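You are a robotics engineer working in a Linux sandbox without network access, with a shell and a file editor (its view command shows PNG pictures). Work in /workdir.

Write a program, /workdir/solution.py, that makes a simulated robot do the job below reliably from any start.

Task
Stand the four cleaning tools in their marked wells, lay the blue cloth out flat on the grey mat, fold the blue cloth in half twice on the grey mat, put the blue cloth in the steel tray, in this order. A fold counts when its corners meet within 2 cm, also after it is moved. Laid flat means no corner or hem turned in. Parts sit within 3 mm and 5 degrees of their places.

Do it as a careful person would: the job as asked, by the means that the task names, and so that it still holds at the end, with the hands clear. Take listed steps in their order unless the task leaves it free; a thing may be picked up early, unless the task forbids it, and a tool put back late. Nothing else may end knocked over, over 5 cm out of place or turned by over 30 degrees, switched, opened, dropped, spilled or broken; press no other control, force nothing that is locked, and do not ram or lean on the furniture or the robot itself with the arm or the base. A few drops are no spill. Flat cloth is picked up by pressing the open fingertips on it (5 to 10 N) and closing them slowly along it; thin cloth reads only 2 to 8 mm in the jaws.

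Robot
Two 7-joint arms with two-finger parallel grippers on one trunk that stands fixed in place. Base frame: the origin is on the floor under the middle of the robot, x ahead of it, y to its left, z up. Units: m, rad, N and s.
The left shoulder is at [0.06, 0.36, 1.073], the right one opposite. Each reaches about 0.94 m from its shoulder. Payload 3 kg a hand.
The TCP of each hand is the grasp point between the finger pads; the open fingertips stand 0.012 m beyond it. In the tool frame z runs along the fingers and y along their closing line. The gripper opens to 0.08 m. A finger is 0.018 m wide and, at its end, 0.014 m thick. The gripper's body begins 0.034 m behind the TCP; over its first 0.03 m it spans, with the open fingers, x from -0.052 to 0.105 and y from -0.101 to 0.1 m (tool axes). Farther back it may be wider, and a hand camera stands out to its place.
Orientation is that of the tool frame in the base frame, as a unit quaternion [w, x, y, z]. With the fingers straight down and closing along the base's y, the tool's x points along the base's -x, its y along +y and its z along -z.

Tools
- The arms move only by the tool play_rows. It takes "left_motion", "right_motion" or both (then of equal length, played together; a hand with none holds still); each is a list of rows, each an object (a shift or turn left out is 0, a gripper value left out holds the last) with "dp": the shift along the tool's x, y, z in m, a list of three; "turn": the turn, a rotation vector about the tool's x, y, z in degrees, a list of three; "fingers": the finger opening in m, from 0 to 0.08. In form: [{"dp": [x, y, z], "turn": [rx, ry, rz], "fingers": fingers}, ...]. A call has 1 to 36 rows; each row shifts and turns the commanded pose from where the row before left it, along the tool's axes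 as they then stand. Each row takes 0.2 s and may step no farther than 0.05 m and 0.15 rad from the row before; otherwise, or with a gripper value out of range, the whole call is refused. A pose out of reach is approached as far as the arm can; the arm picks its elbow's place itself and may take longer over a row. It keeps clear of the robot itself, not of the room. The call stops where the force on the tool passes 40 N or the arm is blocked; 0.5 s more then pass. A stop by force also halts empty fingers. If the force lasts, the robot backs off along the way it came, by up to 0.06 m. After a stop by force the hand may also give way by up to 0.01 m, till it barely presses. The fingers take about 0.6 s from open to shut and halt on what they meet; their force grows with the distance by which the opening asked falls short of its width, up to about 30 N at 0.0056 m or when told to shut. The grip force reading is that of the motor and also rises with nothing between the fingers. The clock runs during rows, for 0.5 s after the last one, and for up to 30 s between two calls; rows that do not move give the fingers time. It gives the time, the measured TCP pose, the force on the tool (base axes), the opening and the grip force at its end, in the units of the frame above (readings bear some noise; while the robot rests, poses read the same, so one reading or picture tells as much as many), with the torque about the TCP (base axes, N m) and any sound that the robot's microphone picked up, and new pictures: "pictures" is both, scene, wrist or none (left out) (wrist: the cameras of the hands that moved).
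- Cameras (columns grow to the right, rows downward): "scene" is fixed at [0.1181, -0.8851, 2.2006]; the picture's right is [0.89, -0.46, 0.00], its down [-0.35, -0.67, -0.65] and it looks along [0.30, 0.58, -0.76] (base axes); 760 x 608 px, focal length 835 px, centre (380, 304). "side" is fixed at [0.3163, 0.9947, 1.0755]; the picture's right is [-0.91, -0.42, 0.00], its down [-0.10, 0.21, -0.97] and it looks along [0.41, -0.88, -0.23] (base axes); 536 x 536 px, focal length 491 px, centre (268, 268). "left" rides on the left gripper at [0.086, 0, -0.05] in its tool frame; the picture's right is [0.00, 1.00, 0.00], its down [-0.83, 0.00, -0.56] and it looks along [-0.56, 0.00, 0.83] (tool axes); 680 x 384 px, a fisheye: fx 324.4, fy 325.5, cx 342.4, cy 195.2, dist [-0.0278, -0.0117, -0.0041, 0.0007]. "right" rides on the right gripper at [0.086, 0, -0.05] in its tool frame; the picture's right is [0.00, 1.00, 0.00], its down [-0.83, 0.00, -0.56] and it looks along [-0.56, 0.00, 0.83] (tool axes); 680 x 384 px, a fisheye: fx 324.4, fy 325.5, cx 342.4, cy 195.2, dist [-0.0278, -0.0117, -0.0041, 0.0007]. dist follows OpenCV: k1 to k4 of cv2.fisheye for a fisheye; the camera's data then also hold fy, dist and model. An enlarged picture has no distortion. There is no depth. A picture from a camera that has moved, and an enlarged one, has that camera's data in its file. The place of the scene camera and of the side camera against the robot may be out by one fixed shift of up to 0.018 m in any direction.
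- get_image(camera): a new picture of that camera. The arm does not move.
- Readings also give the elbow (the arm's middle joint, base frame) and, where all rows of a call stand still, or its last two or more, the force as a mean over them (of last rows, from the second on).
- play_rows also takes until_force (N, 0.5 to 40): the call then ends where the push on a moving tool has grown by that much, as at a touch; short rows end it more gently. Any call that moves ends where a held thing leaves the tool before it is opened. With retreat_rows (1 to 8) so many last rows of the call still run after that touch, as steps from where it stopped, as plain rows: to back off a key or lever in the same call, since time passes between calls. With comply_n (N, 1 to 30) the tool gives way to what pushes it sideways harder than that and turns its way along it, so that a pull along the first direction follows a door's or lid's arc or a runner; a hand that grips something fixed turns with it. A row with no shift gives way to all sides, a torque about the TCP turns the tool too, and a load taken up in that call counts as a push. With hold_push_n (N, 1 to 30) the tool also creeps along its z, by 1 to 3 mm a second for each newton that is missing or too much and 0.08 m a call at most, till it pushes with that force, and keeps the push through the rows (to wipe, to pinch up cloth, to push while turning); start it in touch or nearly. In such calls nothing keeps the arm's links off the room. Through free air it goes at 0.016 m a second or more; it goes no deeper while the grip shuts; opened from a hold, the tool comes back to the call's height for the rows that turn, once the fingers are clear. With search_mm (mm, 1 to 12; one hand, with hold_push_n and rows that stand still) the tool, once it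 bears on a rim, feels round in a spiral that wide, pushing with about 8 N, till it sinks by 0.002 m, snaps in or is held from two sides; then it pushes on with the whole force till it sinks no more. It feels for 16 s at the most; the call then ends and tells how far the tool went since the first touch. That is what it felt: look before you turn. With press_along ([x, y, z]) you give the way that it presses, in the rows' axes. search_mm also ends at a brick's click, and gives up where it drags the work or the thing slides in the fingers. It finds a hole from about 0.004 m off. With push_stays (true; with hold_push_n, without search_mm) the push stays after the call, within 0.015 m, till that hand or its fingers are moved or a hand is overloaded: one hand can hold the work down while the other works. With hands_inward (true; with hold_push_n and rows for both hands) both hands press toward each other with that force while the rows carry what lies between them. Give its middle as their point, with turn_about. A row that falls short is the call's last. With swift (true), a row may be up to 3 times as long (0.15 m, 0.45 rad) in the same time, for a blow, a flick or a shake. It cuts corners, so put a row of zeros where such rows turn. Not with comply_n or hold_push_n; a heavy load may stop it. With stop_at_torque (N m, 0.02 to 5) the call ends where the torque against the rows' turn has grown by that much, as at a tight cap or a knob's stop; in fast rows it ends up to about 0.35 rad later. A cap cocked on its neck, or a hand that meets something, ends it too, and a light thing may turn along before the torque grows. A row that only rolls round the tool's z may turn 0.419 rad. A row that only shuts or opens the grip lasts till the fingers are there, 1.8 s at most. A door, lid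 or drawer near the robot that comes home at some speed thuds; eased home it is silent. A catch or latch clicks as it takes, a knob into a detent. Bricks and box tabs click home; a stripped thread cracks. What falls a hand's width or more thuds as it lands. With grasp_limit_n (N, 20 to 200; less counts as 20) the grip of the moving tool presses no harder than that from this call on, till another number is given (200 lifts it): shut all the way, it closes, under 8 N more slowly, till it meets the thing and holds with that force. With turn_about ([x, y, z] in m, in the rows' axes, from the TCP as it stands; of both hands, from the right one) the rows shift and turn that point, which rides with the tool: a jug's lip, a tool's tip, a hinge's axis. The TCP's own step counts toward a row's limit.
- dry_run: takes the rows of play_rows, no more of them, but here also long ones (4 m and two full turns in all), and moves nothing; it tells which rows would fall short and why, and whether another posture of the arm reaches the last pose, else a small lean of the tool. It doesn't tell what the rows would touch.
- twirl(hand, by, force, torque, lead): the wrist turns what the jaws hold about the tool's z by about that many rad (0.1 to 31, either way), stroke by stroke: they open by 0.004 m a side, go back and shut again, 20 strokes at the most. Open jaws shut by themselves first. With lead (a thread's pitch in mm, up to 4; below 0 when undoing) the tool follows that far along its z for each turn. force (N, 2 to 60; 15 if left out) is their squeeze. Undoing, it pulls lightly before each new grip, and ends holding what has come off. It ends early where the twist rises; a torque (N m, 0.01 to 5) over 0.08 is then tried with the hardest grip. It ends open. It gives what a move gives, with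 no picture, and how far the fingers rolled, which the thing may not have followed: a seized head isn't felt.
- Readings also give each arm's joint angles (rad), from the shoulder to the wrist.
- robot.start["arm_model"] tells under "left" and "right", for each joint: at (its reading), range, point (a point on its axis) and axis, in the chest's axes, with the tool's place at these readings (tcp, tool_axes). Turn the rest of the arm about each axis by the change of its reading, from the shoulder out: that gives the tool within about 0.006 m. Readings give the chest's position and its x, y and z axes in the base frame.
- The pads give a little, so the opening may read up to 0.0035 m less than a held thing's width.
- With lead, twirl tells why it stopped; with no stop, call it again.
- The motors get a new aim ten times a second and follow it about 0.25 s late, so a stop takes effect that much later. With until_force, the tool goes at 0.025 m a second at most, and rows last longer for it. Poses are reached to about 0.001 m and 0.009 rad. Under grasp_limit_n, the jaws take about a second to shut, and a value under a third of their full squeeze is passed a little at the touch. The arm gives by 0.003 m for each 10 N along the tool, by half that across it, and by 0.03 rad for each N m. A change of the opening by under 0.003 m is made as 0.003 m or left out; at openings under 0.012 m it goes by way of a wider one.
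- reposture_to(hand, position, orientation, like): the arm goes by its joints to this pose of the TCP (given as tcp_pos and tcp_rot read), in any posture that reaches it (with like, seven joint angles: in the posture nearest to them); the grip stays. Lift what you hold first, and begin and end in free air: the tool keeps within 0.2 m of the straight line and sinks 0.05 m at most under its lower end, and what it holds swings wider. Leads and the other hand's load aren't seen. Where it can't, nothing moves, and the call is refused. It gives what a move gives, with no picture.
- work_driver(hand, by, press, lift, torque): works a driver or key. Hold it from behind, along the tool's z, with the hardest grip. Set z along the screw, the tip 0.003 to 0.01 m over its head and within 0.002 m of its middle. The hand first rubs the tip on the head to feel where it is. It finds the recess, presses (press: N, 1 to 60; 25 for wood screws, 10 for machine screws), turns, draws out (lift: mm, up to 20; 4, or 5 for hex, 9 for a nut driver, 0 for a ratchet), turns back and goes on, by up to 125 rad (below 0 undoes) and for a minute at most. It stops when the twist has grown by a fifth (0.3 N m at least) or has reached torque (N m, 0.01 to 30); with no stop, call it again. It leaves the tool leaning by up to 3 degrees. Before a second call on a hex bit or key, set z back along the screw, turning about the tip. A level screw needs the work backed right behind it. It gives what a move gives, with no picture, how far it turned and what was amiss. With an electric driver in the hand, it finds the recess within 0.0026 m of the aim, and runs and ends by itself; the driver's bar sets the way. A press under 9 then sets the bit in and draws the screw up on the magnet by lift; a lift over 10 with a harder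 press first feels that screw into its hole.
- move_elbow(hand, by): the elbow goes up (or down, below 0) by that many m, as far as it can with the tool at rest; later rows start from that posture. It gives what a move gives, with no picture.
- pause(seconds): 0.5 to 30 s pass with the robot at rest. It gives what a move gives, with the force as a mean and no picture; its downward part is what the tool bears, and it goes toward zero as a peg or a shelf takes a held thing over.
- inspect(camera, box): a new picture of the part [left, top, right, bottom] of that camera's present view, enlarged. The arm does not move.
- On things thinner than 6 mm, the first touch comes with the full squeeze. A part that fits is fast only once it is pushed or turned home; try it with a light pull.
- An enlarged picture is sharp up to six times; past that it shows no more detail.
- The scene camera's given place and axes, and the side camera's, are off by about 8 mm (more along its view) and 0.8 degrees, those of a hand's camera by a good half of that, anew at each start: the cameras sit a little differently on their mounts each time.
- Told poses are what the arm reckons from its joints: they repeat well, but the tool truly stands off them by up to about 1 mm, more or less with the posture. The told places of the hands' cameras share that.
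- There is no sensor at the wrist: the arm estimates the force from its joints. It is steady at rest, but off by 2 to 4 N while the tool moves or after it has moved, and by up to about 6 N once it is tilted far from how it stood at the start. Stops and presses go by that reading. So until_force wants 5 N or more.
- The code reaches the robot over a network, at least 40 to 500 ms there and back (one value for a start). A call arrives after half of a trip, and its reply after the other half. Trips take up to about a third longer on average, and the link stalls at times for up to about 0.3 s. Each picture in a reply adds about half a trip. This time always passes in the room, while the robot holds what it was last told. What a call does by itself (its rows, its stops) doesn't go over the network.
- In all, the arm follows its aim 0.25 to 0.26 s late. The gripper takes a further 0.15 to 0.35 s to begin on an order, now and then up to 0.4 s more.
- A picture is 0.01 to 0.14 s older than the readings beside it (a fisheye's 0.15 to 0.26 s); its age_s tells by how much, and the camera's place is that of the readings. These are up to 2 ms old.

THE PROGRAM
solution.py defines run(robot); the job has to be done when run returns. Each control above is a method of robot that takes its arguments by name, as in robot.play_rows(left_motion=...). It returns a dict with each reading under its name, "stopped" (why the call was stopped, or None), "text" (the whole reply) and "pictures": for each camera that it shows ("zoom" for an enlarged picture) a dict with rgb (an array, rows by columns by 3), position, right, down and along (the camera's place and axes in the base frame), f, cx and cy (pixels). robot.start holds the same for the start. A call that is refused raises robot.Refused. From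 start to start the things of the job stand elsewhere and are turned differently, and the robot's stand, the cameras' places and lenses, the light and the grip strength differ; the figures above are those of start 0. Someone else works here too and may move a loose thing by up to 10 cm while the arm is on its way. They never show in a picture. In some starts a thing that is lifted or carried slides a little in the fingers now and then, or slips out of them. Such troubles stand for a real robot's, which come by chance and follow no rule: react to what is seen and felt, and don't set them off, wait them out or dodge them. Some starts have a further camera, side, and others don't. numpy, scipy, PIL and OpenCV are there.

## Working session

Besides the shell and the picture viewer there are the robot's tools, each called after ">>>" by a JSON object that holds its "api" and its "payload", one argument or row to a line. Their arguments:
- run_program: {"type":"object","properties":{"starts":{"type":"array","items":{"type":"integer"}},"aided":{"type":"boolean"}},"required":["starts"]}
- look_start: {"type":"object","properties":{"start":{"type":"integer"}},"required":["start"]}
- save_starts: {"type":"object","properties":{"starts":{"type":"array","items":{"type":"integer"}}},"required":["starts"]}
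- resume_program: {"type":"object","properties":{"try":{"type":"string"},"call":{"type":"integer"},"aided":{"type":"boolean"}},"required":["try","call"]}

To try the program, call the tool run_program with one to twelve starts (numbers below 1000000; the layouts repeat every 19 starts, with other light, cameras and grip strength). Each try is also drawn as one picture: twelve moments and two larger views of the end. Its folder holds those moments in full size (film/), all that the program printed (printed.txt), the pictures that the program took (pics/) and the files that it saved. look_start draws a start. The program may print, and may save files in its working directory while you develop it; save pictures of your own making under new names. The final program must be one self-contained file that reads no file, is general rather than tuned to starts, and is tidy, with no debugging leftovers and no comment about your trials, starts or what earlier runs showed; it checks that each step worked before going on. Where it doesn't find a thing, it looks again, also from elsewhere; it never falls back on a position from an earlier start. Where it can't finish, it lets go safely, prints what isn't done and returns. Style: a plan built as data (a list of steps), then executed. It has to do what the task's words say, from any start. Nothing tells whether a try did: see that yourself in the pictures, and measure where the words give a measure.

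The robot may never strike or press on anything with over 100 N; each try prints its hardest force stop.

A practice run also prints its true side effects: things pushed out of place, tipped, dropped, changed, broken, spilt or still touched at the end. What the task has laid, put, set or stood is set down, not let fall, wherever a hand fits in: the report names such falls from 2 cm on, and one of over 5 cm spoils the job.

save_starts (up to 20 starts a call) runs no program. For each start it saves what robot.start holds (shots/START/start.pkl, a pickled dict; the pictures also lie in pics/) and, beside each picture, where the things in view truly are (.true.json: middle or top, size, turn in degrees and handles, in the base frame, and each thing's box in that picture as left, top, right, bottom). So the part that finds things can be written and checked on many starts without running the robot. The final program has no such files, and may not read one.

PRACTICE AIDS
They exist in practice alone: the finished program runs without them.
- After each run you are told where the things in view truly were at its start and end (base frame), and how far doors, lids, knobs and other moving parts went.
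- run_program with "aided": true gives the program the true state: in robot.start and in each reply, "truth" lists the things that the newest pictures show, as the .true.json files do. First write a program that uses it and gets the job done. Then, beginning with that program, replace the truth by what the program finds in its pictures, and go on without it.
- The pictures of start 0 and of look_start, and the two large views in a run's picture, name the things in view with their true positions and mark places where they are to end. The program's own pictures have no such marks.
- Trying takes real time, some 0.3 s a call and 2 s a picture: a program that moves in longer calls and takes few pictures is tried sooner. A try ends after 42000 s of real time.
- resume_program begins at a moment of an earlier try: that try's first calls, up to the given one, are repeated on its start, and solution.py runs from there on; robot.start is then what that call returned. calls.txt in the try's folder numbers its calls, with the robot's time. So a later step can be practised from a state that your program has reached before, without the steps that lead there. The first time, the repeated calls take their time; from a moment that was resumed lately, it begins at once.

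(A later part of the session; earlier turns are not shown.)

```bash
cd /workdir; cat > dev/tr.py <<'E'
import json,glob,numpy as np
def truth(s):
    T={}
    for f in glob.glob(f'/workdir/shots/{s}/pics/*.true.json'):
        for t in json.load(open(f))['things']: T[t['name']]=t
    return T
if __name__=='__main__':
  for s in range(19):
    T=truth(s)
    print(s,' '.join(f"{n[:4]}{T[n]['centre'][:2]}" for n in ['dust blower','dropper bottle','swab tube','lens brush']), 'z',T['dust blower']['foot_top_z'][0], [round(T[n]['size'][0]*1000) for n in ['dust blower','dropper bottle','swab tube','lens brush']],[round(T[n]['size'][2]*1000) for n in ['dust blower','dropper bottle','swab tube','lens brush']])
    c=T['blue cloth'];print('   cloth',c['own_corners'],c['lies_open'],c['top_z'])
    print('   mat',*[v for k,v in T['grey mat'].items() if k not in('name','box')],'tray',*[v for k,v in T['steel tray'].items() if k not in('name','box')], [k for k in T if k not in ['dust blower','dropper bottle','swab tube','lens brush','blue cloth','grey mat','steel tray']])
E
python3 dev/tr.py
```

```text
0 dust[0.562, 0.526] drop[0.863, 0.533] swab[0.635, 0.5] lens[0.76, 0.489] z 0.74 [47, 30, 24, 16] [115, 90, 98, 103]
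   cloth [[0.568, -0.313, 0.741], [0.723, -0.351, 0.741], [0.626, -0.121, 0.749], [0.561, -0.05, 0.741]] 0.51 0.763
   mat [0.718, 0.165, 0.742] [0.35, 0.36] -90.0 tray [0.863, -0.16, 0.744] [0.204, 0.204] -90.0 []
1 dust[0.792, 0.562] drop[0.695, 0.59] swab[0.73, 0.542] lens[0.694, 0.522] z 0.74 [47, 30, 24, 16] [115, 90, 98, 103]
   cloth [[0.492, -0.26, 0.741], [0.644, -0.306, 0.741], [0.561, -0.072, 0.749], [0.501, 0.004, 0.741]] 0.51 0.764
   mat [0.668, 0.215, 0.742] [0.35, 0.36] -90.0 tray [0.813, -0.11, 0.752] [0.21, 0.21, 0.025] -90.0 0 [0.74, 0.765] []
2 dust[0.591, 0.404] drop[0.826, 0.402] swab[0.75, 0.365] lens[0.688, 0.413] z 0.74 [47, 30, 24, 16] [115, 90, 98, 103]
   cloth [[0.503, -0.394, 0.741], [0.647, -0.462, 0.741], [0.598, -0.218, 0.75], [0.55, -0.134, 0.741]] 0.5 0.763
   mat [0.718, 0.065, 0.742] [0.35, 0.36] -90.0 tray [0.863, -0.26, 0.744] [0.204, 0.204] -90.0 []
3 dust[0.575, 0.518] drop[0.842, 0.517] swab[0.763, 0.512] lens[0.635, 0.493] z 0.74 [47, 30, 24, 16] [115, 90, 98, 103]
   cloth [[0.514, -0.286, 0.741], [0.659, -0.353, 0.741], [0.609, -0.109, 0.749], [0.559, -0.026, 0.741]] 0.51 0.763
   mat [0.718, 0.165, 0.742] [0.35, 0.36] -90.0 tray [0.863, -0.16, 0.752] [0.21, 0.21, 0.025] -90.0 0 [0.74, 0.765] []
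4 dust[0.569, 0.405] drop[0.563, 0.329] swab[0.782, 0.365] lens[0.655, 0.413] z 0.74 [47, 30, 24, 16] [115, 90, 98, 103]
   cloth [[0.561, -0.415, 0.741], [0.718, -0.443, 0.741], [0.607, -0.22, 0.749], [0.539, -0.152, 0.741]] 0.51 0.763
   mat [0.718, 0.065, 0.742] [0.35, 0.36] -90.0 tray [0.863, -0.26, 0.744] [0.204, 0.204] -90.0 ['thumb nut']
5 dust[0.397, 0.436] drop[0.774, 0.473] swab[0.562, 0.49] lens[0.464, 0.42] z 0.74 [47, 30, 24, 16] [115, 90, 98, 103]
   cloth [[0.363, -0.328, 0.741], [0.521, -0.365, 0.741], [0.426, -0.135, 0.749], [0.362, -0.062, 0.741]] 0.51 0.763
   mat [0.568, 0.115, 0.742] [0.35, 0.36] -90.0 tray [0.713, -0.21, 0.752] [0.21, 0.21, 0.025] -90.0 0 [0.74, 0.765] []
6 dust[0.578, 0.46] drop[0.649, 0.495] swab[0.854, 0.47] lens[0.752, 0.453] z 0.74 [47, 30, 24, 16] [115, 90, 98, 103]
   cloth [[0.56, -0.337, 0.741], [0.715, -0.374, 0.741], [0.619, -0.145, 0.749], [0.555, -0.073, 0.741]] 0.52 0.763
   mat [0.768, 0.115, 0.742] [0.35, 0.36] -90.0 tray [0.913, -0.21, 0.752] [0.21, 0.21, 0.025] -90.0 0 [0.74, 0.765] []
7 dust[0.524, 0.376] drop[0.614, 0.437] swab[0.744, 0.397] lens[0.681, 0.405] z 0.74 [47, 30, 24, 16] [115, 90, 98, 103]
   cloth [[0.483, -0.405, 0.741], [0.641, -0.425, 0.741], [0.52, -0.208, 0.749], [0.447, -0.144, 0.741]] 0.51 0.764
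   mat [0.618, 0.065, 0.742] [0.35, 0.36] -90.0 tray [0.763, -0.26, 0.752] [0.21, 0.21, 0.025] -90.0 0 [0.74, 0.765] []
8 dust[0.487, 0.431] drop[0.734, 0.407] swab[0.601, 0.435] lens[0.631, 0.381] z 0.74 [47, 30, 24, 16] [115, 90, 98, 103]
   cloth [[0.449, -0.404, 0.741], [0.609, -0.413, 0.741], [0.475, -0.204, 0.749], [0.398, -0.144, 0.741]] 0.51 0.764
   mat [0.618, 0.065, 0.742] [0.35, 0.36] -90.0 tray [0.763, -0.26, 0.752] [0.21, 0.21, 0.025] -90.0 0 [0.74, 0.765] ['thumb nut']
9 dust[0.561, 0.563] drop[0.784, 0.497] swab[0.84, 0.432] lens[0.601, 0.491] z 0.74 [47, 30, 24, 16] [115, 90, 98, 103]
   cloth [[0.459, -0.277, 0.741], [0.601, -0.348, 0.741], [0.558, -0.103, 0.749], [0.511, -0.019, 0.741]] 0.51 0.763
   mat [0.668, 0.165, 0.742] [0.35, 0.36] -90.0 tray [0.813, -0.16, 0.752] [0.21, 0.21, 0.025] -90.0 0 [0.74, 0.765] ['thumb nut']
10 dust[0.597, 0.4] drop[0.857, 0.387] swab[0.799, 0.416] lens[0.753, 0.367] z 0.74 [47, 30, 24, 16] [115, 90, 98, 103]
   cloth [[0.547, -0.396, 0.741], [0.706, -0.41, 0.741], [0.577, -0.198, 0.75], [0.503, -0.135, 0.741]] 0.51 0.763
   mat [0.718, 0.065, 0.742] [0.35, 0.36] -90.0 tray [0.863, -0.26, 0.744] [0.204, 0.204] -90.0 ['thumb nut']
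11 dust[0.499, 0.408] drop[0.567, 0.418] swab[0.844, 0.401] lens[0.719, 0.486] z 0.74 [47, 30, 24, 16] [115, 90, 98, 103]
   cloth [[0.476, -0.318, 0.741], [0.627, -0.367, 0.741], [0.552, -0.127, 0.746], [0.489, -0.054, 0.743]] 0.51 0.763
   mat [0.668, 0.115, 0.742] [0.35, 0.36] -90.0 tray [0.813, -0.21, 0.752] [0.21, 0.21, 0.025] -90.0 0 [0.74, 0.765] ['thumb nut']
12 dust[0.453, 0.434] drop[0.854, 0.445] swab[0.583, 0.458] lens[0.531, 0.45] z 0.74 [47, 30, 24, 16] [115, 90, 98, 103]
   cloth [[0.364, -0.344, 0.741], [0.505, -0.417, 0.741], [0.465, -0.172, 0.749], [0.418, -0.086, 0.741]] 0.51 0.764
   mat [0.568, 0.115, 0.742] [0.35, 0.36] -90.0 tray [0.713, -0.21, 0.752] [0.21, 0.21, 0.025] -90.0 0 [0.74, 0.765] ['thumb nut']
13 dust[0.578, 0.412] drop[0.818, 0.45] swab[0.785, 0.385] lens[0.65, 0.427] z 0.74 [47, 30, 24, 16] [115, 90, 98, 103]
   cloth [[0.517, -0.403, 0.741], [0.67, -0.446, 0.741], [0.582, -0.214, 0.75], [0.522, -0.139, 0.741]] 0.52 0.763
   mat [0.718, 0.065, 0.742] [0.35, 0.36] -90.0 tray [0.863, -0.26, 0.752] [0.21, 0.21, 0.025] -90.0 0 [0.74, 0.765] []
14 dust[0.789, 0.495] drop[0.702, 0.55] swab[0.646, 0.509] lens[0.524, 0.487] z 0.74 [47, 30, 24, 16] [115, 90, 98, 103]
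   cloth [[0.468, -0.293, 0.741], [0.624, -0.333, 0.741], [0.533, -0.1, 0.749], [0.469, -0.028, 0.741]] 0.51 0.763
   mat [0.618, 0.165, 0.742] [0.35, 0.36] -90.0 tray [0.763, -0.16, 0.752] [0.21, 0.21, 0.025] -90.0 0 [0.74, 0.765] ['thumb nut']
15 dust[0.574, 0.466] drop[0.662, 0.485] swab[0.71, 0.428] lens[0.731, 0.468] z 0.74 [47, 30, 24, 16] [115, 90, 98, 103]
   cloth [[0.464, -0.341, 0.741], [0.613, -0.4, 0.741], [0.55, -0.159, 0.749], [0.495, -0.079, 0.741]] 0.51 0.764
   mat [0.668, 0.115, 0.742] [0.35, 0.36] -90.0 tray [0.813, -0.21, 0.752] [0.21, 0.21, 0.025] -90.0 0 [0.74, 0.765] ['thumb nut']
16 dust[0.798, 0.401] drop[0.575, 0.422] swab[0.715, 0.407] lens[0.655, 0.399] z 0.74 [47, 30, 24, 16] [115, 90, 98, 103]
   cloth [[0.494, -0.427, 0.741], [0.649, -0.465, 0.741], [0.557, -0.234, 0.748], [0.493, -0.161, 0.741]] 0.51 0.764
   mat [0.668, 0.065, 0.742] [0.35, 0.36] -90.0 tray [0.813, -0.26, 0.752] [0.21, 0.21, 0.025] -90.0 0 [0.74, 0.765] []
17 dust[0.543, 0.456] drop[0.867, 0.434] swab[0.728, 0.469] lens[0.618, 0.47] z 0.74 [47, 30, 24, 16] [115, 90, 98, 103]
   cloth [[0.478, -0.358, 0.741], [0.631, -0.408, 0.741], [0.553, -0.17, 0.749], [0.495, -0.093, 0.741]] 0.51 0.763
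   mat [0.668, 0.115, 0.742] [0.35, 0.36] -90.0 tray [0.813, -0.21, 0.752] [0.21, 0.21, 0.025] -90.0 0 [0.74, 0.765] ['thumb nut', 'cooling plate']
18 dust[0.717, 0.352] drop[0.74, 0.433] swab[0.602, 0.435] lens[0.535, 0.392] z 0.74 [47, 30, 24, 16] [115, 90, 98, 103]
   cloth [[0.351, -0.378, 0.741], [0.507, -0.414, 0.741], [0.409, -0.185, 0.749], [0.344, -0.113, 0.741]] 0.51 0.764
   mat [0.568, 0.065, 0.742] [0.35, 0.36] -90.0 tray [0.713, -0.26, 0.752] [0.21, 0.21, 0.025] -90.0 0 [0.74, 0.765] ['thumb nut']
```

```bash
cd /workdir; cat > dev/base.py <<'E'
import numpy as np, cv2, pickle
from scipy.spatial.transform import Rotation as Rot
def quat2R(q): return Rot.from_quat([q[1],q[2],q[3],q[0]]).as_matrix()
DOWN=np.diag([-1.,1,-1])
def ori(yaw=0,pitch=0,roll=0):
    return Rot.from_euler('z',yaw,degrees=True).as_matrix()@DOWN@Rot.from_euler('y',pitch,degrees=True).as_matrix()@Rot.from_euler('x',roll,degrees=True).as_matrix()
class Bot:
    def __init__(s,robot): s.r=robot; s.last=robot.start
    def pose(s,h): return np.array(s.last[h+'_tcp_pos']),quat2R(s.last[h+'_tcp_rot'])
    def rows(s,p,R,p1,R1,n,f=None):
        rv=Rot.from_matrix(R.T@R1).as_rotvec()/n; out=[]
        for i in range(n):
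            row={'dp':(R.T@((p1-p)/n)).tolist(),'turn':np.degrees(rv).tolist()}
            if f is not None: row['fingers']=f
            out.append(row); R=R@Rot.from_rotvec(rv).as_matrix()
        return out
    def go(s,step=0.04,pictures='none',kw={},**t):
        n=1;P={}
        for h,v in t.items():
            p,R=s.pose(h); p1=np.array(v[0],float) if v[0] is not None else p; R1=v[1] if v[1] is not None else R
            n=max(n,int(np.ceil(np.linalg.norm(p1-p)/step)),int(np.ceil(Rot.from_matrix(R.T@R1).magnitude()/0.13))); P[h]=(p,R,p1,R1,v[2] if len(v)>2 else None)
        rows={h:s.rows(*v[:4],n,v[4]) for h,v in P.items()}
        for k in range(0,n,36):
            a={h+'_motion':r[k:k+36] for h,r in rows.items()}
            s.last=s.r.play_rows(**a,pictures=pictures if k+36>=n else 'none',**kw)
            if s.last['stopped']: print('stopped',s.last['stopped']); break
        return s.last
E
cat dev/base.py > solution.py; cat >> solution.py <<'E'
def run(robot):
    b=Bot(robot)
    print(robot.start.keys())
    T={t['name']:t for t in robot.start['truth']} if isinstance(robot.start['truth'],list) else robot.start['truth']
    print(T)
    c=np.array(T['blue cloth']['centre']); m=np.array(T['grey mat']['top'])
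    r=b.go(right=([c[0],c[1],0.93],ori(0,0)),left=([m[0],m[1]+0.23,0.95],ori(0,0)),pictures='both')
    print(r['text']); print(r.keys())
    r=b.go(right=([c[0]-0.05,c[1],0.92],ori(0,30)),left=([m[0]-0.05,m[1]+0.23,0.92],ori(0,30)),pictures='both')
    print(r['text'])
    for h in('left','right'):
        r=robot.inspect(camera=h,box=[200,50,480,330]); print({k:v for k,v in r['pictures']['zoom'].items() if k!='rgb'},r['pictures']['zoom']['rgb'].shape, r['text'])
    r=robot.inspect(camera='scene',box=[400,90,600,320])
    r=robot.inspect(camera='side',box=[0,170,200,380])
    r=robot.inspect(camera='side',box=[20,300,290,460])
    r=robot.inspect(camera='side',box=[300,240,400,320])
    r=b.go(right=([c[0]-0.05,c[1],0.92],ori(0,-30)),left=([m[0]-0.05,m[1]+0.23,0.92],ori(0,-30)),pictures='both')
    print(r['text'])
E
```

```text
(no output)
```

>>> {"api": "run_program", "payload": {
  "starts": [0],
  "aided": true
}}

```text
start 0: the program ran to its end; ended at 10 s after 9 calls; force stops 0; side effects: none; picture: runs/002_start0/film.png
truly, at the start (base frame, m): dust blower middle [0.562, 0.526, 0.797], turned 94.0 degrees; dropper bottle middle [0.863, 0.533, 0.785], turned 16.0 degrees; swab tube middle [0.635, 0.5, 0.789], turned -106.0 degrees; lens brush middle [0.76, 0.489, 0.791], turned -67.0 degrees; blue cloth middle [0.635, -0.203, 0.746], its own corners [[0.568, -0.313, 0.741], [0.723, -0.351, 0.741], [0.626, -0.121, 0.749], [0.561, -0.05, 0.741]], 51% lying open; grey mat top [0.718, 0.165, 0.742], turned -90.0 degrees; steel tray top [0.863, -0.16, 0.744], turned -90.0 degrees
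truly, at the end (base frame, m): dust blower middle [0.562, 0.526, 0.797], turned 94.0 degrees; dropper bottle middle [0.863, 0.533, 0.785], turned 16.0 degrees; swab tube middle [0.635, 0.5, 0.789], turned -106.0 degrees; lens brush middle [0.76, 0.489, 0.791], turned -67.0 degrees; blue cloth middle [0.635, -0.203, 0.746], its own corners [[0.568, -0.313, 0.741], [0.723, -0.351, 0.741], [0.626, -0.121, 0.749], [0.561, -0.05, 0.741]], 51% lying open; grey mat top [0.718, 0.165, 0.742], turned -90.0 degrees; steel tray top [0.863, -0.16, 0.744], turned -90.0 degrees; steel tray middle [0.863, -0.16, 0.752], turned -90.0 degrees; thumb nut middle [0.718, 0.698, 0.746], turned 90.0 degrees; thumb nut middle [0.788, 0.698, 0.746], turned 90.0 degrees; thumb nut middle [0.858, 0.698, 0.746], turned 90.0 degrees; leaflet middle [1.055, 0.297, 0.873], turned -89.0 degrees; glass trap chamber middle [0.933, 0.698, 0.775], turned -90.0 degrees; cooling plate middle [0.743, 0.797, 0.745], turned -90.0 degrees
orce', 'right_joint angles', 'right_elbow', "left joints allow a turn about the tool's z of", "right joints allow a turn about the tool's z of", 'chest position', 'chest axes', 'truth', 'pictures'])
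time_s: 4.4
left_tcp_pos: [0.6673, 0.3943, 0.9198]
left_tcp_rot: [-0.257, -0.001, 0.966, 0.0]
left_force: [1.4, -0.3, -0.8]
left_torque: [-0.01, 0.14, -0.05]
left_opening: 0.08
left_grasp_force: 0.1
left_joint angles: [-0.017, 0.677, -0.04, 1.429, -0.002, 1.557, -0.054]
left_elbow: [0.3219, 0.3681, 1.268]
right_tcp_pos: [0.5845, -0.2022, 0.9204]
right_tcp_rot: [-0.256, -0.001, 0.967, 0.001]
right_force: [1.7, 0.4, -1.1]
right_torque: [0.14, 0.29, -0.09]
right_opening: 0.08
right_grasp_force: 0.1
right_joint angles: [0.257, 0.473, -0.009, 1.768, 0.129, 1.407, 0.192]
right_elbow: [0.27, -0.3057, 1.317]
left joints allow a turn about the tool's z of: [3.84, -2.269]
right joints allow a turn about the tool's z of: [1.92, -4.538]
chest position: [0.0001, -0.0002, 1.0731]
chest axes: [[1.0, 0.0, -0.0001], [0.0, 1.0, 0.0], [0.0001, 0.0, 1.0]]
{'position': array([0.6171, 0.3951, 1.0062]), 'right': array([-2.e-04,  1.e+00,  9.e-04]), 'down': array([9.97e-01, 1.00e-04, 7.73e-02]), 'along': array([ 7.73e-02,  9.00e-04, -9.97e-01]), 'f': 672.3, 'cx': 346.8, 'cy': 354.6, 'age_s': 0.202} (680, 680, 3) 2.07 times; it has an f, cx and cy of its own
{'position': array([ 0.5344, -0.2025,  1.007 ]), 'right': array([-7.0e-04,  1.0e+00,  3.5e-03]), 'down': array([9.967e-01, 5.000e-04, 8.020e-02]), 'along': array([ 0.0802,  0.0036, -0.9967]), 'f': 672.3, 'cx': 346.8, 'cy': 354.6, 'age_s': 0.221} (680, 680, 3) 2.07 times; it has an f, cx and cy of its own
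time_s: 9.4
left_tcp_pos: [0.6686, 0.3957, 0.9195]
left_tcp_rot: [0.255, 0.001, 0.967, 0.001]
left_force: [-1.3, -0.4, 0.5]
left_torque: [-0.12, 0.11, 0.3]
left_opening: 0.08
left_grasp_force: 0.0
left_joint angles: [-0.115, 0.298, 0.077, 2.332, 0.155, -0.003, -0.204]
left_elbow: [0.2309, 0.3729, 1.3509]
right_tcp_pos: [0.5856, -0.2036, 0.9197]
right_tcp_rot: [0.258, -0.002, 0.966, -0.004]
right_force: [0.6, 0.4, 2.1]
right_torque: [0.06, 0.18, -0.08]
right_opening: 0.08
right_grasp_force: 0.1
right_joint angles: [0.703, 0.188, -0.515, 2.45, -0.909, 0.028, 1.119]
right_elbow: [0.185, -0.3068, 1.3702]
left joints allow a turn about the tool's z of: [4.538, -2.967]
right joints allow a turn about the tool's z of: [2.618, -4.887]
chest position: [-0.0001, -0.0002, 1.0731]
chest axes: [[1.0, 0.0, 0.0], [0.0, 1.0, 0.0], [0.0, 0.0, 1.0]]
```

```bash
cd /workdir; ls -R runs/002_start0 | head -80; cat runs/002_start0/calls.txt; head -c 3500 runs/002_start0/printed.txt
```

```text
runs/002_start0:
calls.txt
film
film.png
pics
printed.txt
solution.py

runs/002_start0/film:
00_0s.png
01_0s.png
02_2s.png
03_2s.png
04_2s.png
05_4s.png
06_4s.png
07_9s.png
08_9s.png
09_9s.png
10_10s.png
11_10s.png

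runs/002_start0/pics:
000_left.json
000_left.png
000_right.json
000_right.png
000_scene.json
000_scene.png
000_side.json
000_side.png
001_left.json
001_left.png
001_right.json
001_right.png
001_scene.json
001_scene.png
002_left.json
002_left.png
002_right.json
002_right.png
002_scene.json
002_scene.png
003_zoom.json
003_zoom.png
004_zoom.json
004_zoom.png
005_zoom.json
005_zoom.png
006_zoom.json
006_zoom.png
007_zoom.json
007_zoom.png
008_zoom.json
008_zoom.png
009_left.json
009_left.png
009_right.json
009_right.png
009_scene.json
009_scene.png
1 2.2 s play_rows
2 4.4 s play_rows
3 5.0 s inspect
4 5.3 s inspect
5 5.6 s inspect
6 6.0 s inspect
7 6.3 s inspect
8 6.7 s inspect
9 9.4 s play_rows
dict_keys(['stopped', 'text', 'time_s', 'left_tcp_pos', 'left_tcp_rot', 'left_force', 'left_torque', 'left_opening', 'left_grasp_force', 'left_joint angles', 'left_elbow', 'right_tcp_pos', 'right_tcp_rot', 'right_force', 'right_torque', 'right_opening', 'right_grasp_force', 'right_joint angles', 'right_elbow', 'chest position', 'chest axes', 'truth', 'pictures', 'arm_model'])
{'dust blower': {'name': 'dust blower', 'centre': [0.562, 0.526, 0.797], 'size': [0.047, 0.047, 0.115], 'yaw': 94.0, 'tilt': 0, 'foot_top_z': [0.74, 0.855]}, 'dropper bottle': {'name': 'dropper bottle', 'centre': [0.863, 0.533, 0.785], 'size': [0.03, 0.03, 0.09], 'yaw': 16.0, 'tilt': 0, 'foot_top_z': [0.74, 0.83]}, 'swab tube': {'name': 'swab tube', 'centre': [0.635, 0.5, 0.789], 'size': [0.024, 0.024, 0.098], 'yaw': -106.0, 'tilt': 0, 'foot_top_z': [0.74, 0.838]}, 'lens brush': {'name': 'lens brush', 'centre': [0.76, 0.489, 0.791], 'size': [0.016, 0.016, 0.103], 'yaw': -67.0, 'tilt': 0, 'foot_top_z': [0.74, 0.843]}, 'blue cloth': {'name': 'blue cloth', 'centre': [0.635, -0.203, 0.746], 'corners': [[0.561, -0.05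, 0.741], [0.568, -0.313, 0.741], [0.723, -0.351, 0.741], [0.667, -0.087, 0.748]], 'top_z': 0.763, 'own_corners': [[0.568, -0.313, 0.741], [0.723, -0.351, 0.741], [0.626, -0.121, 0.749], [0.561, -0.05, 0.741]], 'lies_open': 0.51}, 'grey mat': {'name': 'grey mat', 'top': [0.718, 0.165, 0.742], 'size': [0.35, 0.36], 'yaw': -90.0}, 'steel tray': {'name': 'steel tray', 'top': [0.863, -0.16, 0.744], 'size': [0.204, 0.204], 'yaw': -90.0}}
time_s: 2.2
left_tcp_pos: [0.7184, 0.3948, 0.9509]
left_tcp_rot: [0.0, 0.0, 1.0, 0.0]
left_force: [-1.2, -1.2, 0.1]
left_torque: [0.07, -0.27, 0.1]
left_opening: 0.08
left_grasp_force: 0.1
left_joint angles: [-0.021, 0.459, -0.035, 1.747, 0.019, 0.935, -0.065]
left_elbow: [0.274, 0.3682, 1.3199]
right_tcp_pos: [0.6354, -0.2037, 0.9299]
right_tcp_rot: [-0.001, 0.0, 1.0, 0.001]
right_force: [-0.3, 0.5, 1.0]
right_torque: [-0.02, 0.0, -0.05]
right_opening: 0.08
right_grasp_force: 0.1
right_joint angles: [0.307, 0.319, -0.045, 2.028, 0.023, 0.796, 0.25]
right_elbow: [0.2302, -0.31, 1.3469]
left joints allow a turn about the tool's z of: [4.014, -2.269]
right joints allow a turn about the tool's z of: [1.92, -4.538]
chest position: [-0.0005, -0.0002, 1.0731]
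chest axes: [[1.0, 0.0, 0.0005], [0.0, 1.0, 0.0], [-0.0005, 0.0, 1.0]]
dict_keys(['stopped', 'text', 'time_s', 'left_tcp_pos', 'left_tcp_rot', 'left_force', 'left_torque', 'left_opening', 'left_grasp_force', 'left_joint angles', 'left_elbow', 'right_tcp_pos', 'right_tcp_rot', 'right_force', 'right_torque', 'right_opening', 'right_grasp_force', 'right_joint angles', 'right_elbow', "left joints allow a turn about the tool's z of", "right joints allow a turn about the tool's z of", 'chest position', 'chest axes', 'truth', 'pictures'])
time_s: 4.4
left_tcp_pos: [0.6673, 0.3943, 0.9198]
left_tcp_rot: [-0.257, -0.001, 0.966, 0.0]
left_force: [1.4, -0.3, -0.8]
left_torque: [-0.01, 0.14, -0.05]
left_opening: 0.08
left_grasp_force: 0.1
left_joint angles: [-0.017, 0.677, -0.04, 1.429, -0.002, 1.557, -0.054]
left_elbow: [0.3219, 0.3681, 1.268]
right_tcp_pos: [0.5845, -0.2022, 0.9204]
right_tcp_rot: [-0.256, -0.001, 0.967, 0.001]
right_force: [1.7, 0.4, -1.1]
right_torque: [0.14, 0.29, -0.09]
right_opening: 0.08
right_grasp_force: 0.1
right_joint angles: [0.257, 0.473, -0.009, 1.768, 0.129, 1.407, 0.192]
right_elbow: [0.27, -0.3057, 1.317]
left joints allow a turn about the tool's z of: [3.84
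```

View /workdir/runs/002_start0/film.png

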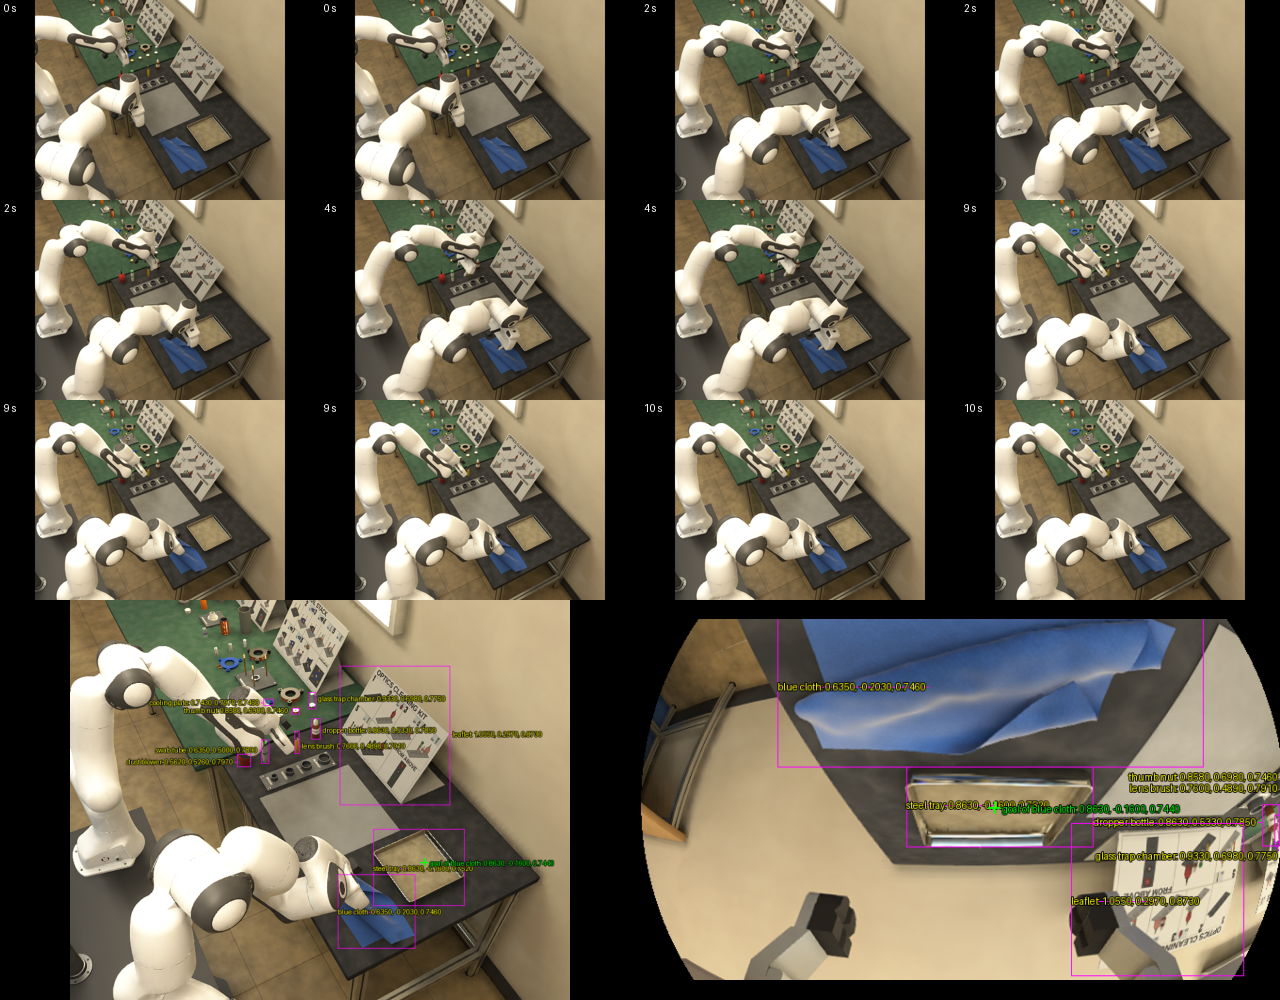

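```bash
cd /workdir; cat > dev/m.py <<'E'
import sys,cv2,numpy as np
# usage: m.py out cols width files...
out,cols,w=sys.argv[1],int(sys.argv[2]),int(sys.argv[3]); ims=[]
for f in sys.argv[4:]:
    im=cv2.imread(f); im=cv2.resize(im,(w,int(im.shape[0]*w/im.shape[1])),interpolation=cv2.INTER_AREA if w<im.shape[1] else cv2.INTER_CUBIC)
    cv2.putText(im,'/'.join(f.split('/')[-3:]).replace('pics/','').replace('.png','').replace('.jpg','').replace('runs/',''),(3,14),0,0.45,(0,255,255),1); ims.append(im)
rows=[]
for k in range(0,len(ims),cols):
    g=ims[k:k+cols]; h=max(i.shape[0] for i in g); r=np.zeros((h,w*cols,3),np.uint8)
    for j,i in enumerate(g): r[:i.shape[0],j*w:(j+1)*w]=i
    rows.append(r)
cv2.imwrite(out,np.vstack(rows))
E
P=runs/002_start0/pics; python3 dev/m.py dev/o.jpg 2 900 $P/001_right.png $P/001_left.png $P/002_right.png $P/002_left.png;  python3 dev/m.py dev/o2.jpg 3 640 $P/00[3-8]_zoom.png
```

```text
(no output)
```

View /workdir/dev/o.jpg

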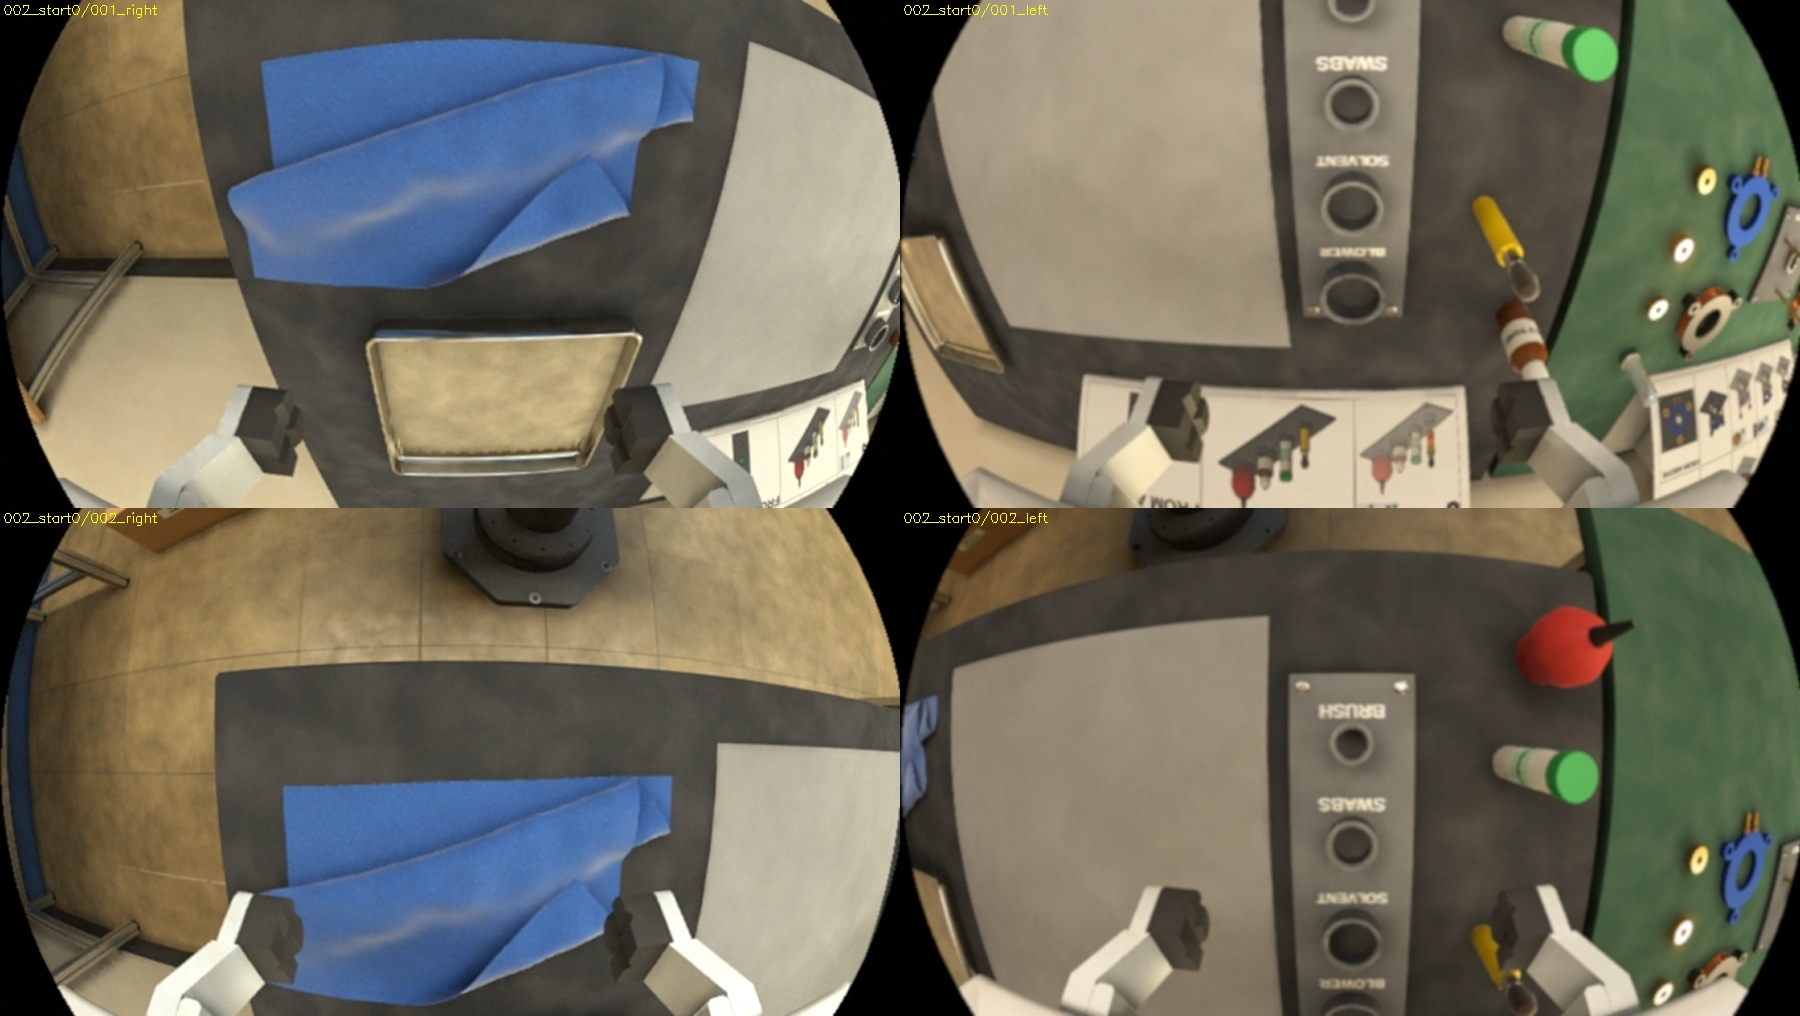

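View /workdir/dev/o2.jpg

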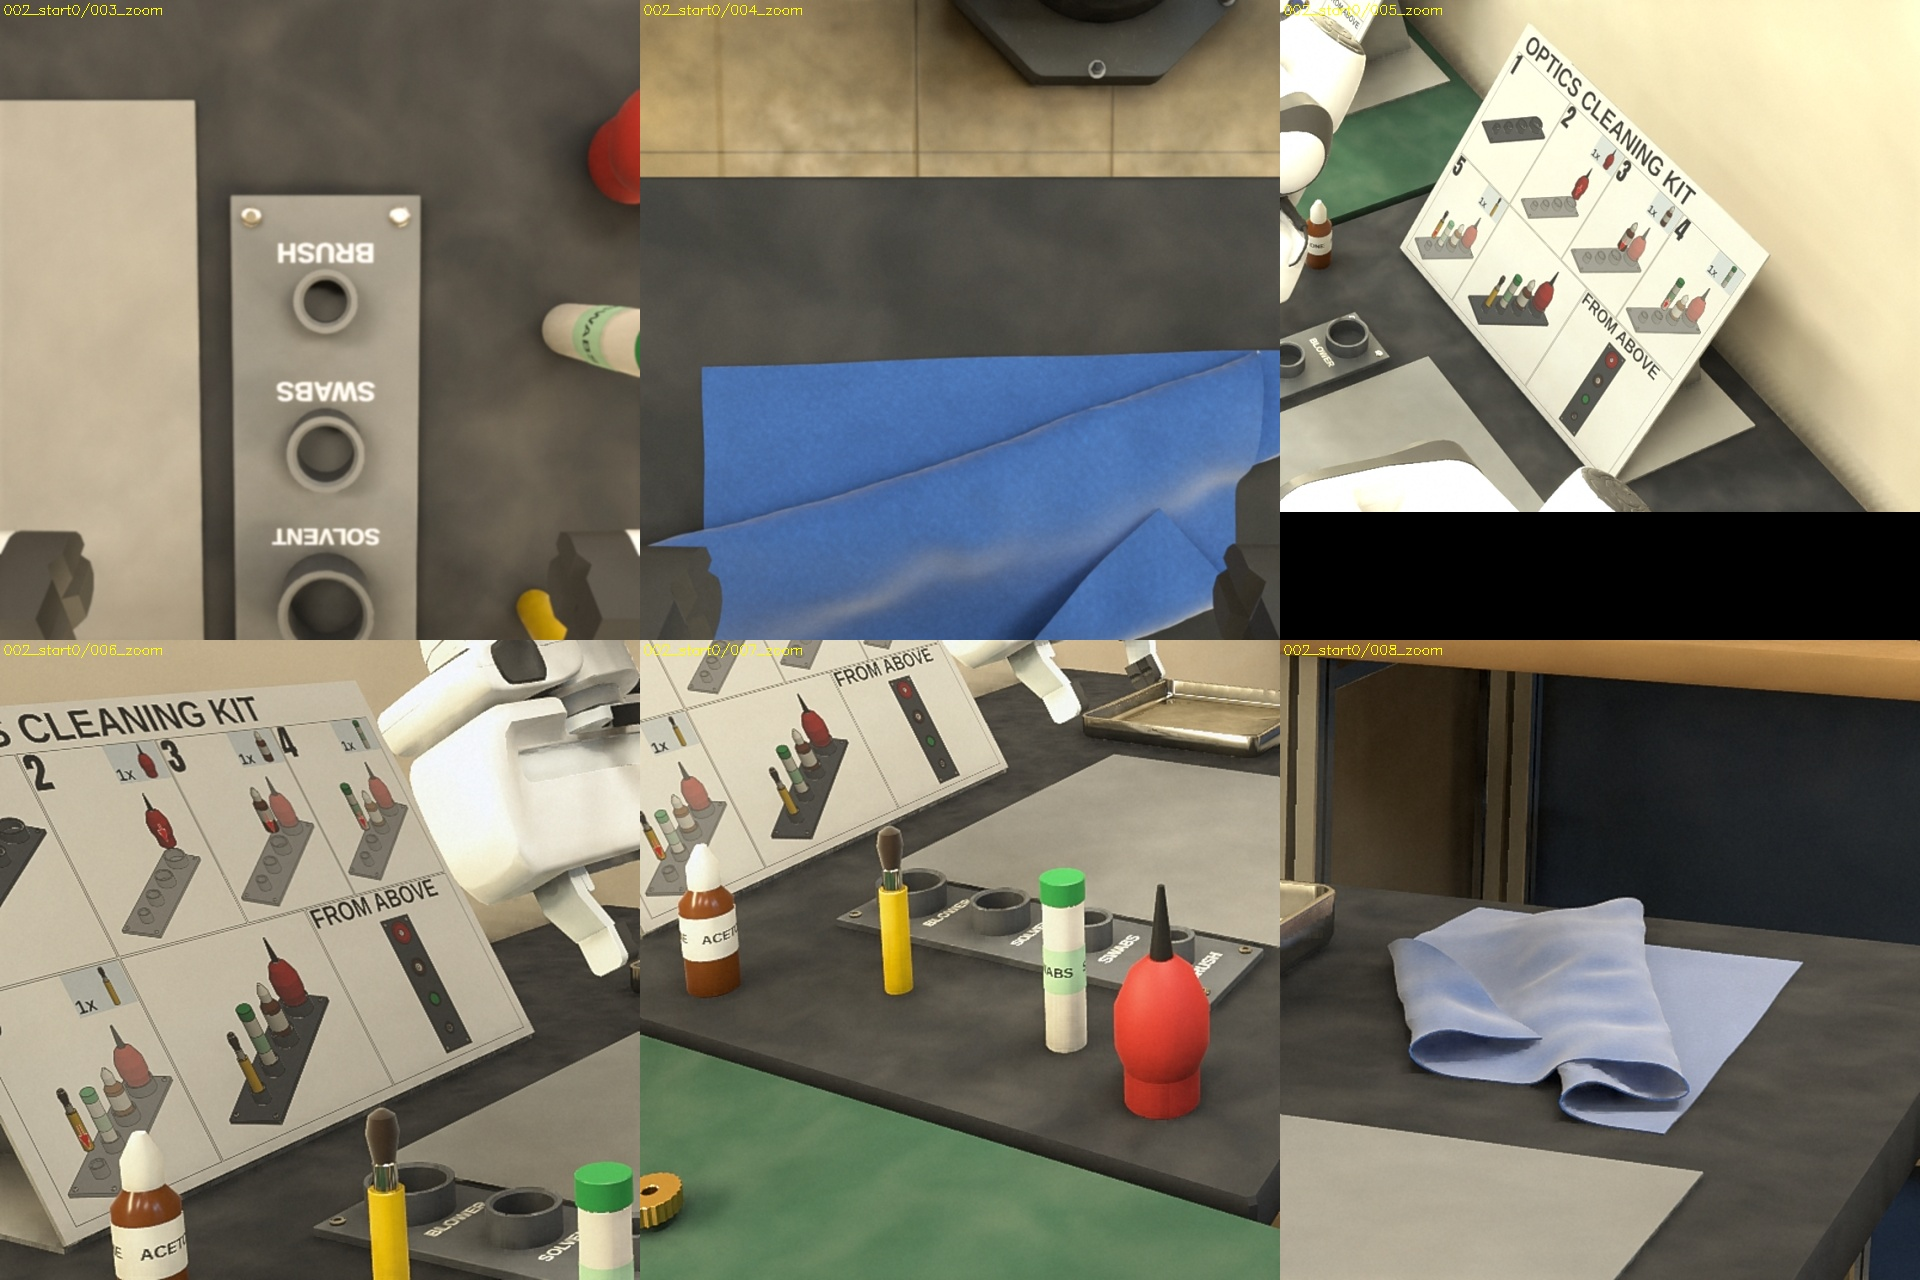

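```bash
cd /workdir; cat >> dev/base.py <<'E'
import time
T0=time.time()
def tr(r): return {t['name']:t for t in r['truth']}
def st(r,tag,hs=('left','right')):
    s=f"[{time.time()-T0:.0f}s t={r.get('time_s')}] {tag}:"
    for h in hs: s+=f" {h[0]} p{r[h+'_tcp_pos']} F{r[h+'_force']} o{r[h+'_opening']} g{r[h+'_grasp_force']}"
    if r['stopped']: s+=' STOP '+str(r['stopped'])
    print(s)
    extra=[l for l in r['text'].split('\n') if not l.startswith(('time_s','left_','right_','chest','left joints','right joints'))]
    if extra: print('    ',extra)
    if 'truth' in r:
        for t in r['truth']:
            if t['name']=='blue cloth': print('     cloth',t['own_corners'],t['lies_open'],t['top_z'])
def play(b,pictures='none',**kw):
    b.last=b.r.play_rows(pictures=pictures,**kw); return b.last
def zoom(b,cam,P,size):
    c=b.r.start['pictures'][cam] if cam in b.r.start.get('pictures',{}) else CAMS.get(cam)
    if c is None: c=CAMS[cam]=b.r.get_image(camera=cam)['pictures'][cam]
    d=np.array(P)-c['position']; z=d@c['along']; u=c['cx']+c['f']*(d@c['right'])/z; v=c['cy']+c['f']*(d@c['down'])/z; r=c['f']*size/z/2
    H,W=c['rgb'].shape[:2]
    return b.r.inspect(camera=cam,box=[int(max(0,u-r)),int(max(0,v-r)),int(min(W,u+r)),int(min(H,v+r))])
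CAMS={}
E
cat dev/base.py > solution.py; cat >> solution.py <<'E'
def run(robot):
    b=Bot(robot)
    T=tr(robot.start); C=np.array(T['blue cloth']['own_corners']); m=np.array(T['grey mat']['top'])
    e=(C[3]-C[0]); e/=np.linalg.norm(e); n=np.array([e[1],-e[0],0])
    p=C[0]+0.03*e+0.02*n
    yaw=np.degrees(np.arctan2(e[1],e[0]))-90
    st(b.go(right=([p[0],p[1],0.80],ori(yaw),0.028)),'above',['right'])
    st(b.go(right=([p[0],p[1],0.76],ori(yaw)),step=0.02,pictures='wrist'),'near',['right'])
    st(play(b,right_motion=[{'dp':[0,0,0.002]}]*8,until_force=5),'touch',['right'])
    st(play(b,right_motion=[{}]*3),'still',['right'])
    st(play(b,right_motion=[{}]*5,hold_push_n=7,pictures='wrist'),'press',['right'])
    st(play(b,right_motion=[{'fingers':f} for f in (0.024,0.02,0.016,0.012,0.008,0.004,0,0,0,0)],hold_push_n=7,pictures='wrist'),'close',['right'])
    st(b.go(right=([p[0],p[1],0.78],ori(yaw)),step=0.01,pictures='wrist'),'lift',['right'])
    zoom(b,'side',[p[0],p[1],0.78],0.25)
    st(b.go(right=([p[0],p[1],0.95],ori(yaw)),step=0.02,pictures='both'),'lift',['right'])
    zoom(b,'side',[p[0],p[1]+0.1,0.85],0.45)
    st(b.go(right=([p[0],p[1]+0.15,1.15],ori(yaw)),step=0.025,pictures='both'),'lift',['right'])
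    zoom(b,'side',[p[0],p[1]+0.15,0.95],0.55)
    st(b.go(right=([m[0]+0.1,m[1]+0.1,1.15],ori(yaw)),step=0.025,pictures='both',left=([0.4,0.6,1.1],None)),'over',['right'])
    zoom(b,'side',[m[0]+0.1,m[1]+0.1,0.95],0.55)
    st(b.go(right=([m[0]+0.1,m[1]+0.1,1.08],ori(yaw)),step=0.025),'over',['right'])
    st(b.go(right=([m[0]-0.12,m[1]-0.11,0.758],ori(yaw)),step=0.02,pictures='both'),'laid',['right'])
    zoom(b,'side',m,0.45)
    st(play(b,right_motion=[{'fingers':0.04}]+[{}]*3),'open',['right'])
    st(b.go(right=([m[0]-0.05,m[1],0.98],ori(0,10),0.08),pictures='both'),'look',['right'])
    zoom(b,'side',m,0.45)
E
```

```text
(no output)
```

>>> {"api": "run_program", "payload": {
  "starts": [0],
  "aided": true
}}

```text
start 0: the program ran to its end; ended at 40 s after 20 calls; force stops 0; side effects: none; picture: runs/003_start0/film.png
truly, at the start (base frame, m): dust blower middle [0.562, 0.526, 0.797], turned 94.0 degrees; dropper bottle middle [0.863, 0.533, 0.785], turned 16.0 degrees; swab tube middle [0.635, 0.5, 0.789], turned -106.0 degrees; lens brush middle [0.76, 0.489, 0.791], turned -67.0 degrees; blue cloth middle [0.635, -0.203, 0.746], its own corners [[0.568, -0.313, 0.741], [0.723, -0.351, 0.741], [0.626, -0.121, 0.749], [0.561, -0.05, 0.741]], 51% lying open; grey mat top [0.718, 0.165, 0.742], turned -90.0 degrees; steel tray top [0.863, -0.16, 0.744], turned -90.0 degrees
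truly, at the end (base frame, m): dust blower middle [0.562, 0.526, 0.797], turned 94.0 degrees; dropper bottle middle [0.863, 0.533, 0.785], turned 16.0 degrees; swab tube middle [0.635, 0.5, 0.789], turned -106.0 degrees; lens brush middle [0.76, 0.489, 0.791], turned -67.0 degrees; blue cloth middle [0.623, 0.089, 0.754], its own corners [[0.573, -0.01, 0.743], [0.71, 0.057, 0.743], [0.653, 0.134, 0.757], [0.584, 0.032, 0.743]], 26% lying open; grey mat top [0.718, 0.165, 0.742], turned -90.0 degrees; steel tray top [0.863, -0.16, 0.744], turned -90.0 degrees; steel tray middle [0.863, -0.16, 0.752], turned -90.0 degrees; leaflet middle [1.055, 0.297, 0.873], turned -89.0 degrees
, -0.6, 1.0] o0.0281 g0.0
     cloth [[0.568, -0.313, 0.74], [0.723, -0.351, 0.741], [0.626, -0.121, 0.749], [0.561, -0.05, 0.741]] 0.51 0.763
[43s t=9.2] press: r p[0.5874, -0.2829, 0.7536] F[-1.5, 0.6, 6.9] o0.0277 g0.1
     cloth [[0.569, -0.313, 0.74], [0.723, -0.351, 0.741], [0.626, -0.121, 0.749], [0.561, -0.05, 0.741]] 0.51 0.763
[111s t=17.1] close: r p[0.5879, -0.2828, 0.7536] F[1.5, 0.0, 6.8] o0.0016 g15.6
     cloth [[0.559, -0.293, 0.741], [0.72, -0.353, 0.741], [0.626, -0.123, 0.749], [0.555, -0.057, 0.741]] 0.49 0.764
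[122s t=18.5] lift: r p[0.5865, -0.2828, 0.7768] F[0.1, -0.6, -0.1] o0.0016 g15.2
     cloth [[0.557, -0.292, 0.759], [0.718, -0.352, 0.741], [0.625, -0.123, 0.749], [0.558, -0.054, 0.741]] 0.51 0.771
[147s t=21.5] lift: r p[0.586, -0.2824, 0.9495] F[0.3, -1.4, 0.1] o0.0016 g15.7
     cloth [[0.557, -0.29, 0.928], [0.68, -0.366, 0.741], [0.602, -0.153, 0.741], [0.506, -0.168, 0.743]] 0.43 0.944
[177s t=25.0] lift: r p[0.5872, -0.1322, 1.1503] F[0.0, -0.8, -0.1] o0.0016 g15.2
     cloth [[0.558, -0.14, 1.129], [0.649, -0.145, 0.888], [0.594, -0.058, 0.89], [0.546, -0.207, 0.919]] 0.12 1.145
[206s t=28.3] over: r p[0.69, 0.0453, 1.1501] F[0.5, 0.3, 1.8] o0.0016 g15.7
     ['right hand out of reach, approached as far as the arm can: row 9 (row 9: the arm is stretched; short by 0.013 m and 0.0 rad)']
     cloth [[0.661, 0.036, 1.131], [0.749, 0.005, 0.89], [0.674, 0.101, 0.884], [0.664, -0.05, 0.925]] 0.12 1.145
[219s t=29.9] over: r p[0.6908, 0.0463, 1.1486] F[-0.3, -1.4, 1.1] o0.0016 g15.6
     ['right hand out of reach, approached as far as the arm can: row 1 (row 1: the arm is stretched; short by 0.023 m and 0.0 rad)']
     cloth [[0.661, 0.038, 1.129], [0.759, 0.045, 0.889], [0.683, 0.119, 0.887], [0.679, -0.034, 0.919]] 0.12 1.143
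[254s t=34.9] laid: r p[0.5959, 0.055, 0.7594] F[0.9, -2.1, 3.2] o0.0016 g15.4
     cloth [[0.572, 0.046, 0.754], [0.707, 0.043, 0.743], [0.652, 0.12, 0.757], [0.58, 0.018, 0.743]] 0.22 0.782
[287s t=37.3] open: r p[0.5959, 0.0547, 0.7588] F[0.5, -1.5, 2.5] o0.0394 g0.0
     cloth [[0.57, 0.04, 0.751], [0.706, 0.057, 0.743], [0.65, 0.133, 0.756], [0.584, 0.027, 0.742]] 0.23 0.782
[307s t=39.5] look: r p[0.6537, 0.1451, 0.9402] F[1.8, -0.5, 0.3] o0.0796 g0.0
     ['right hand out of reach, approached as far as the arm can: row 6 (row 6: the arm is stretched; short by 0.01 m and 0.0 rad)']
     cloth [[0.573, -0.01, 0.743], [0.71, 0.057, 0.743], [0.653, 0.134, 0.757], [0.584, 0.032, 0.743]] 0.26 0.785
```

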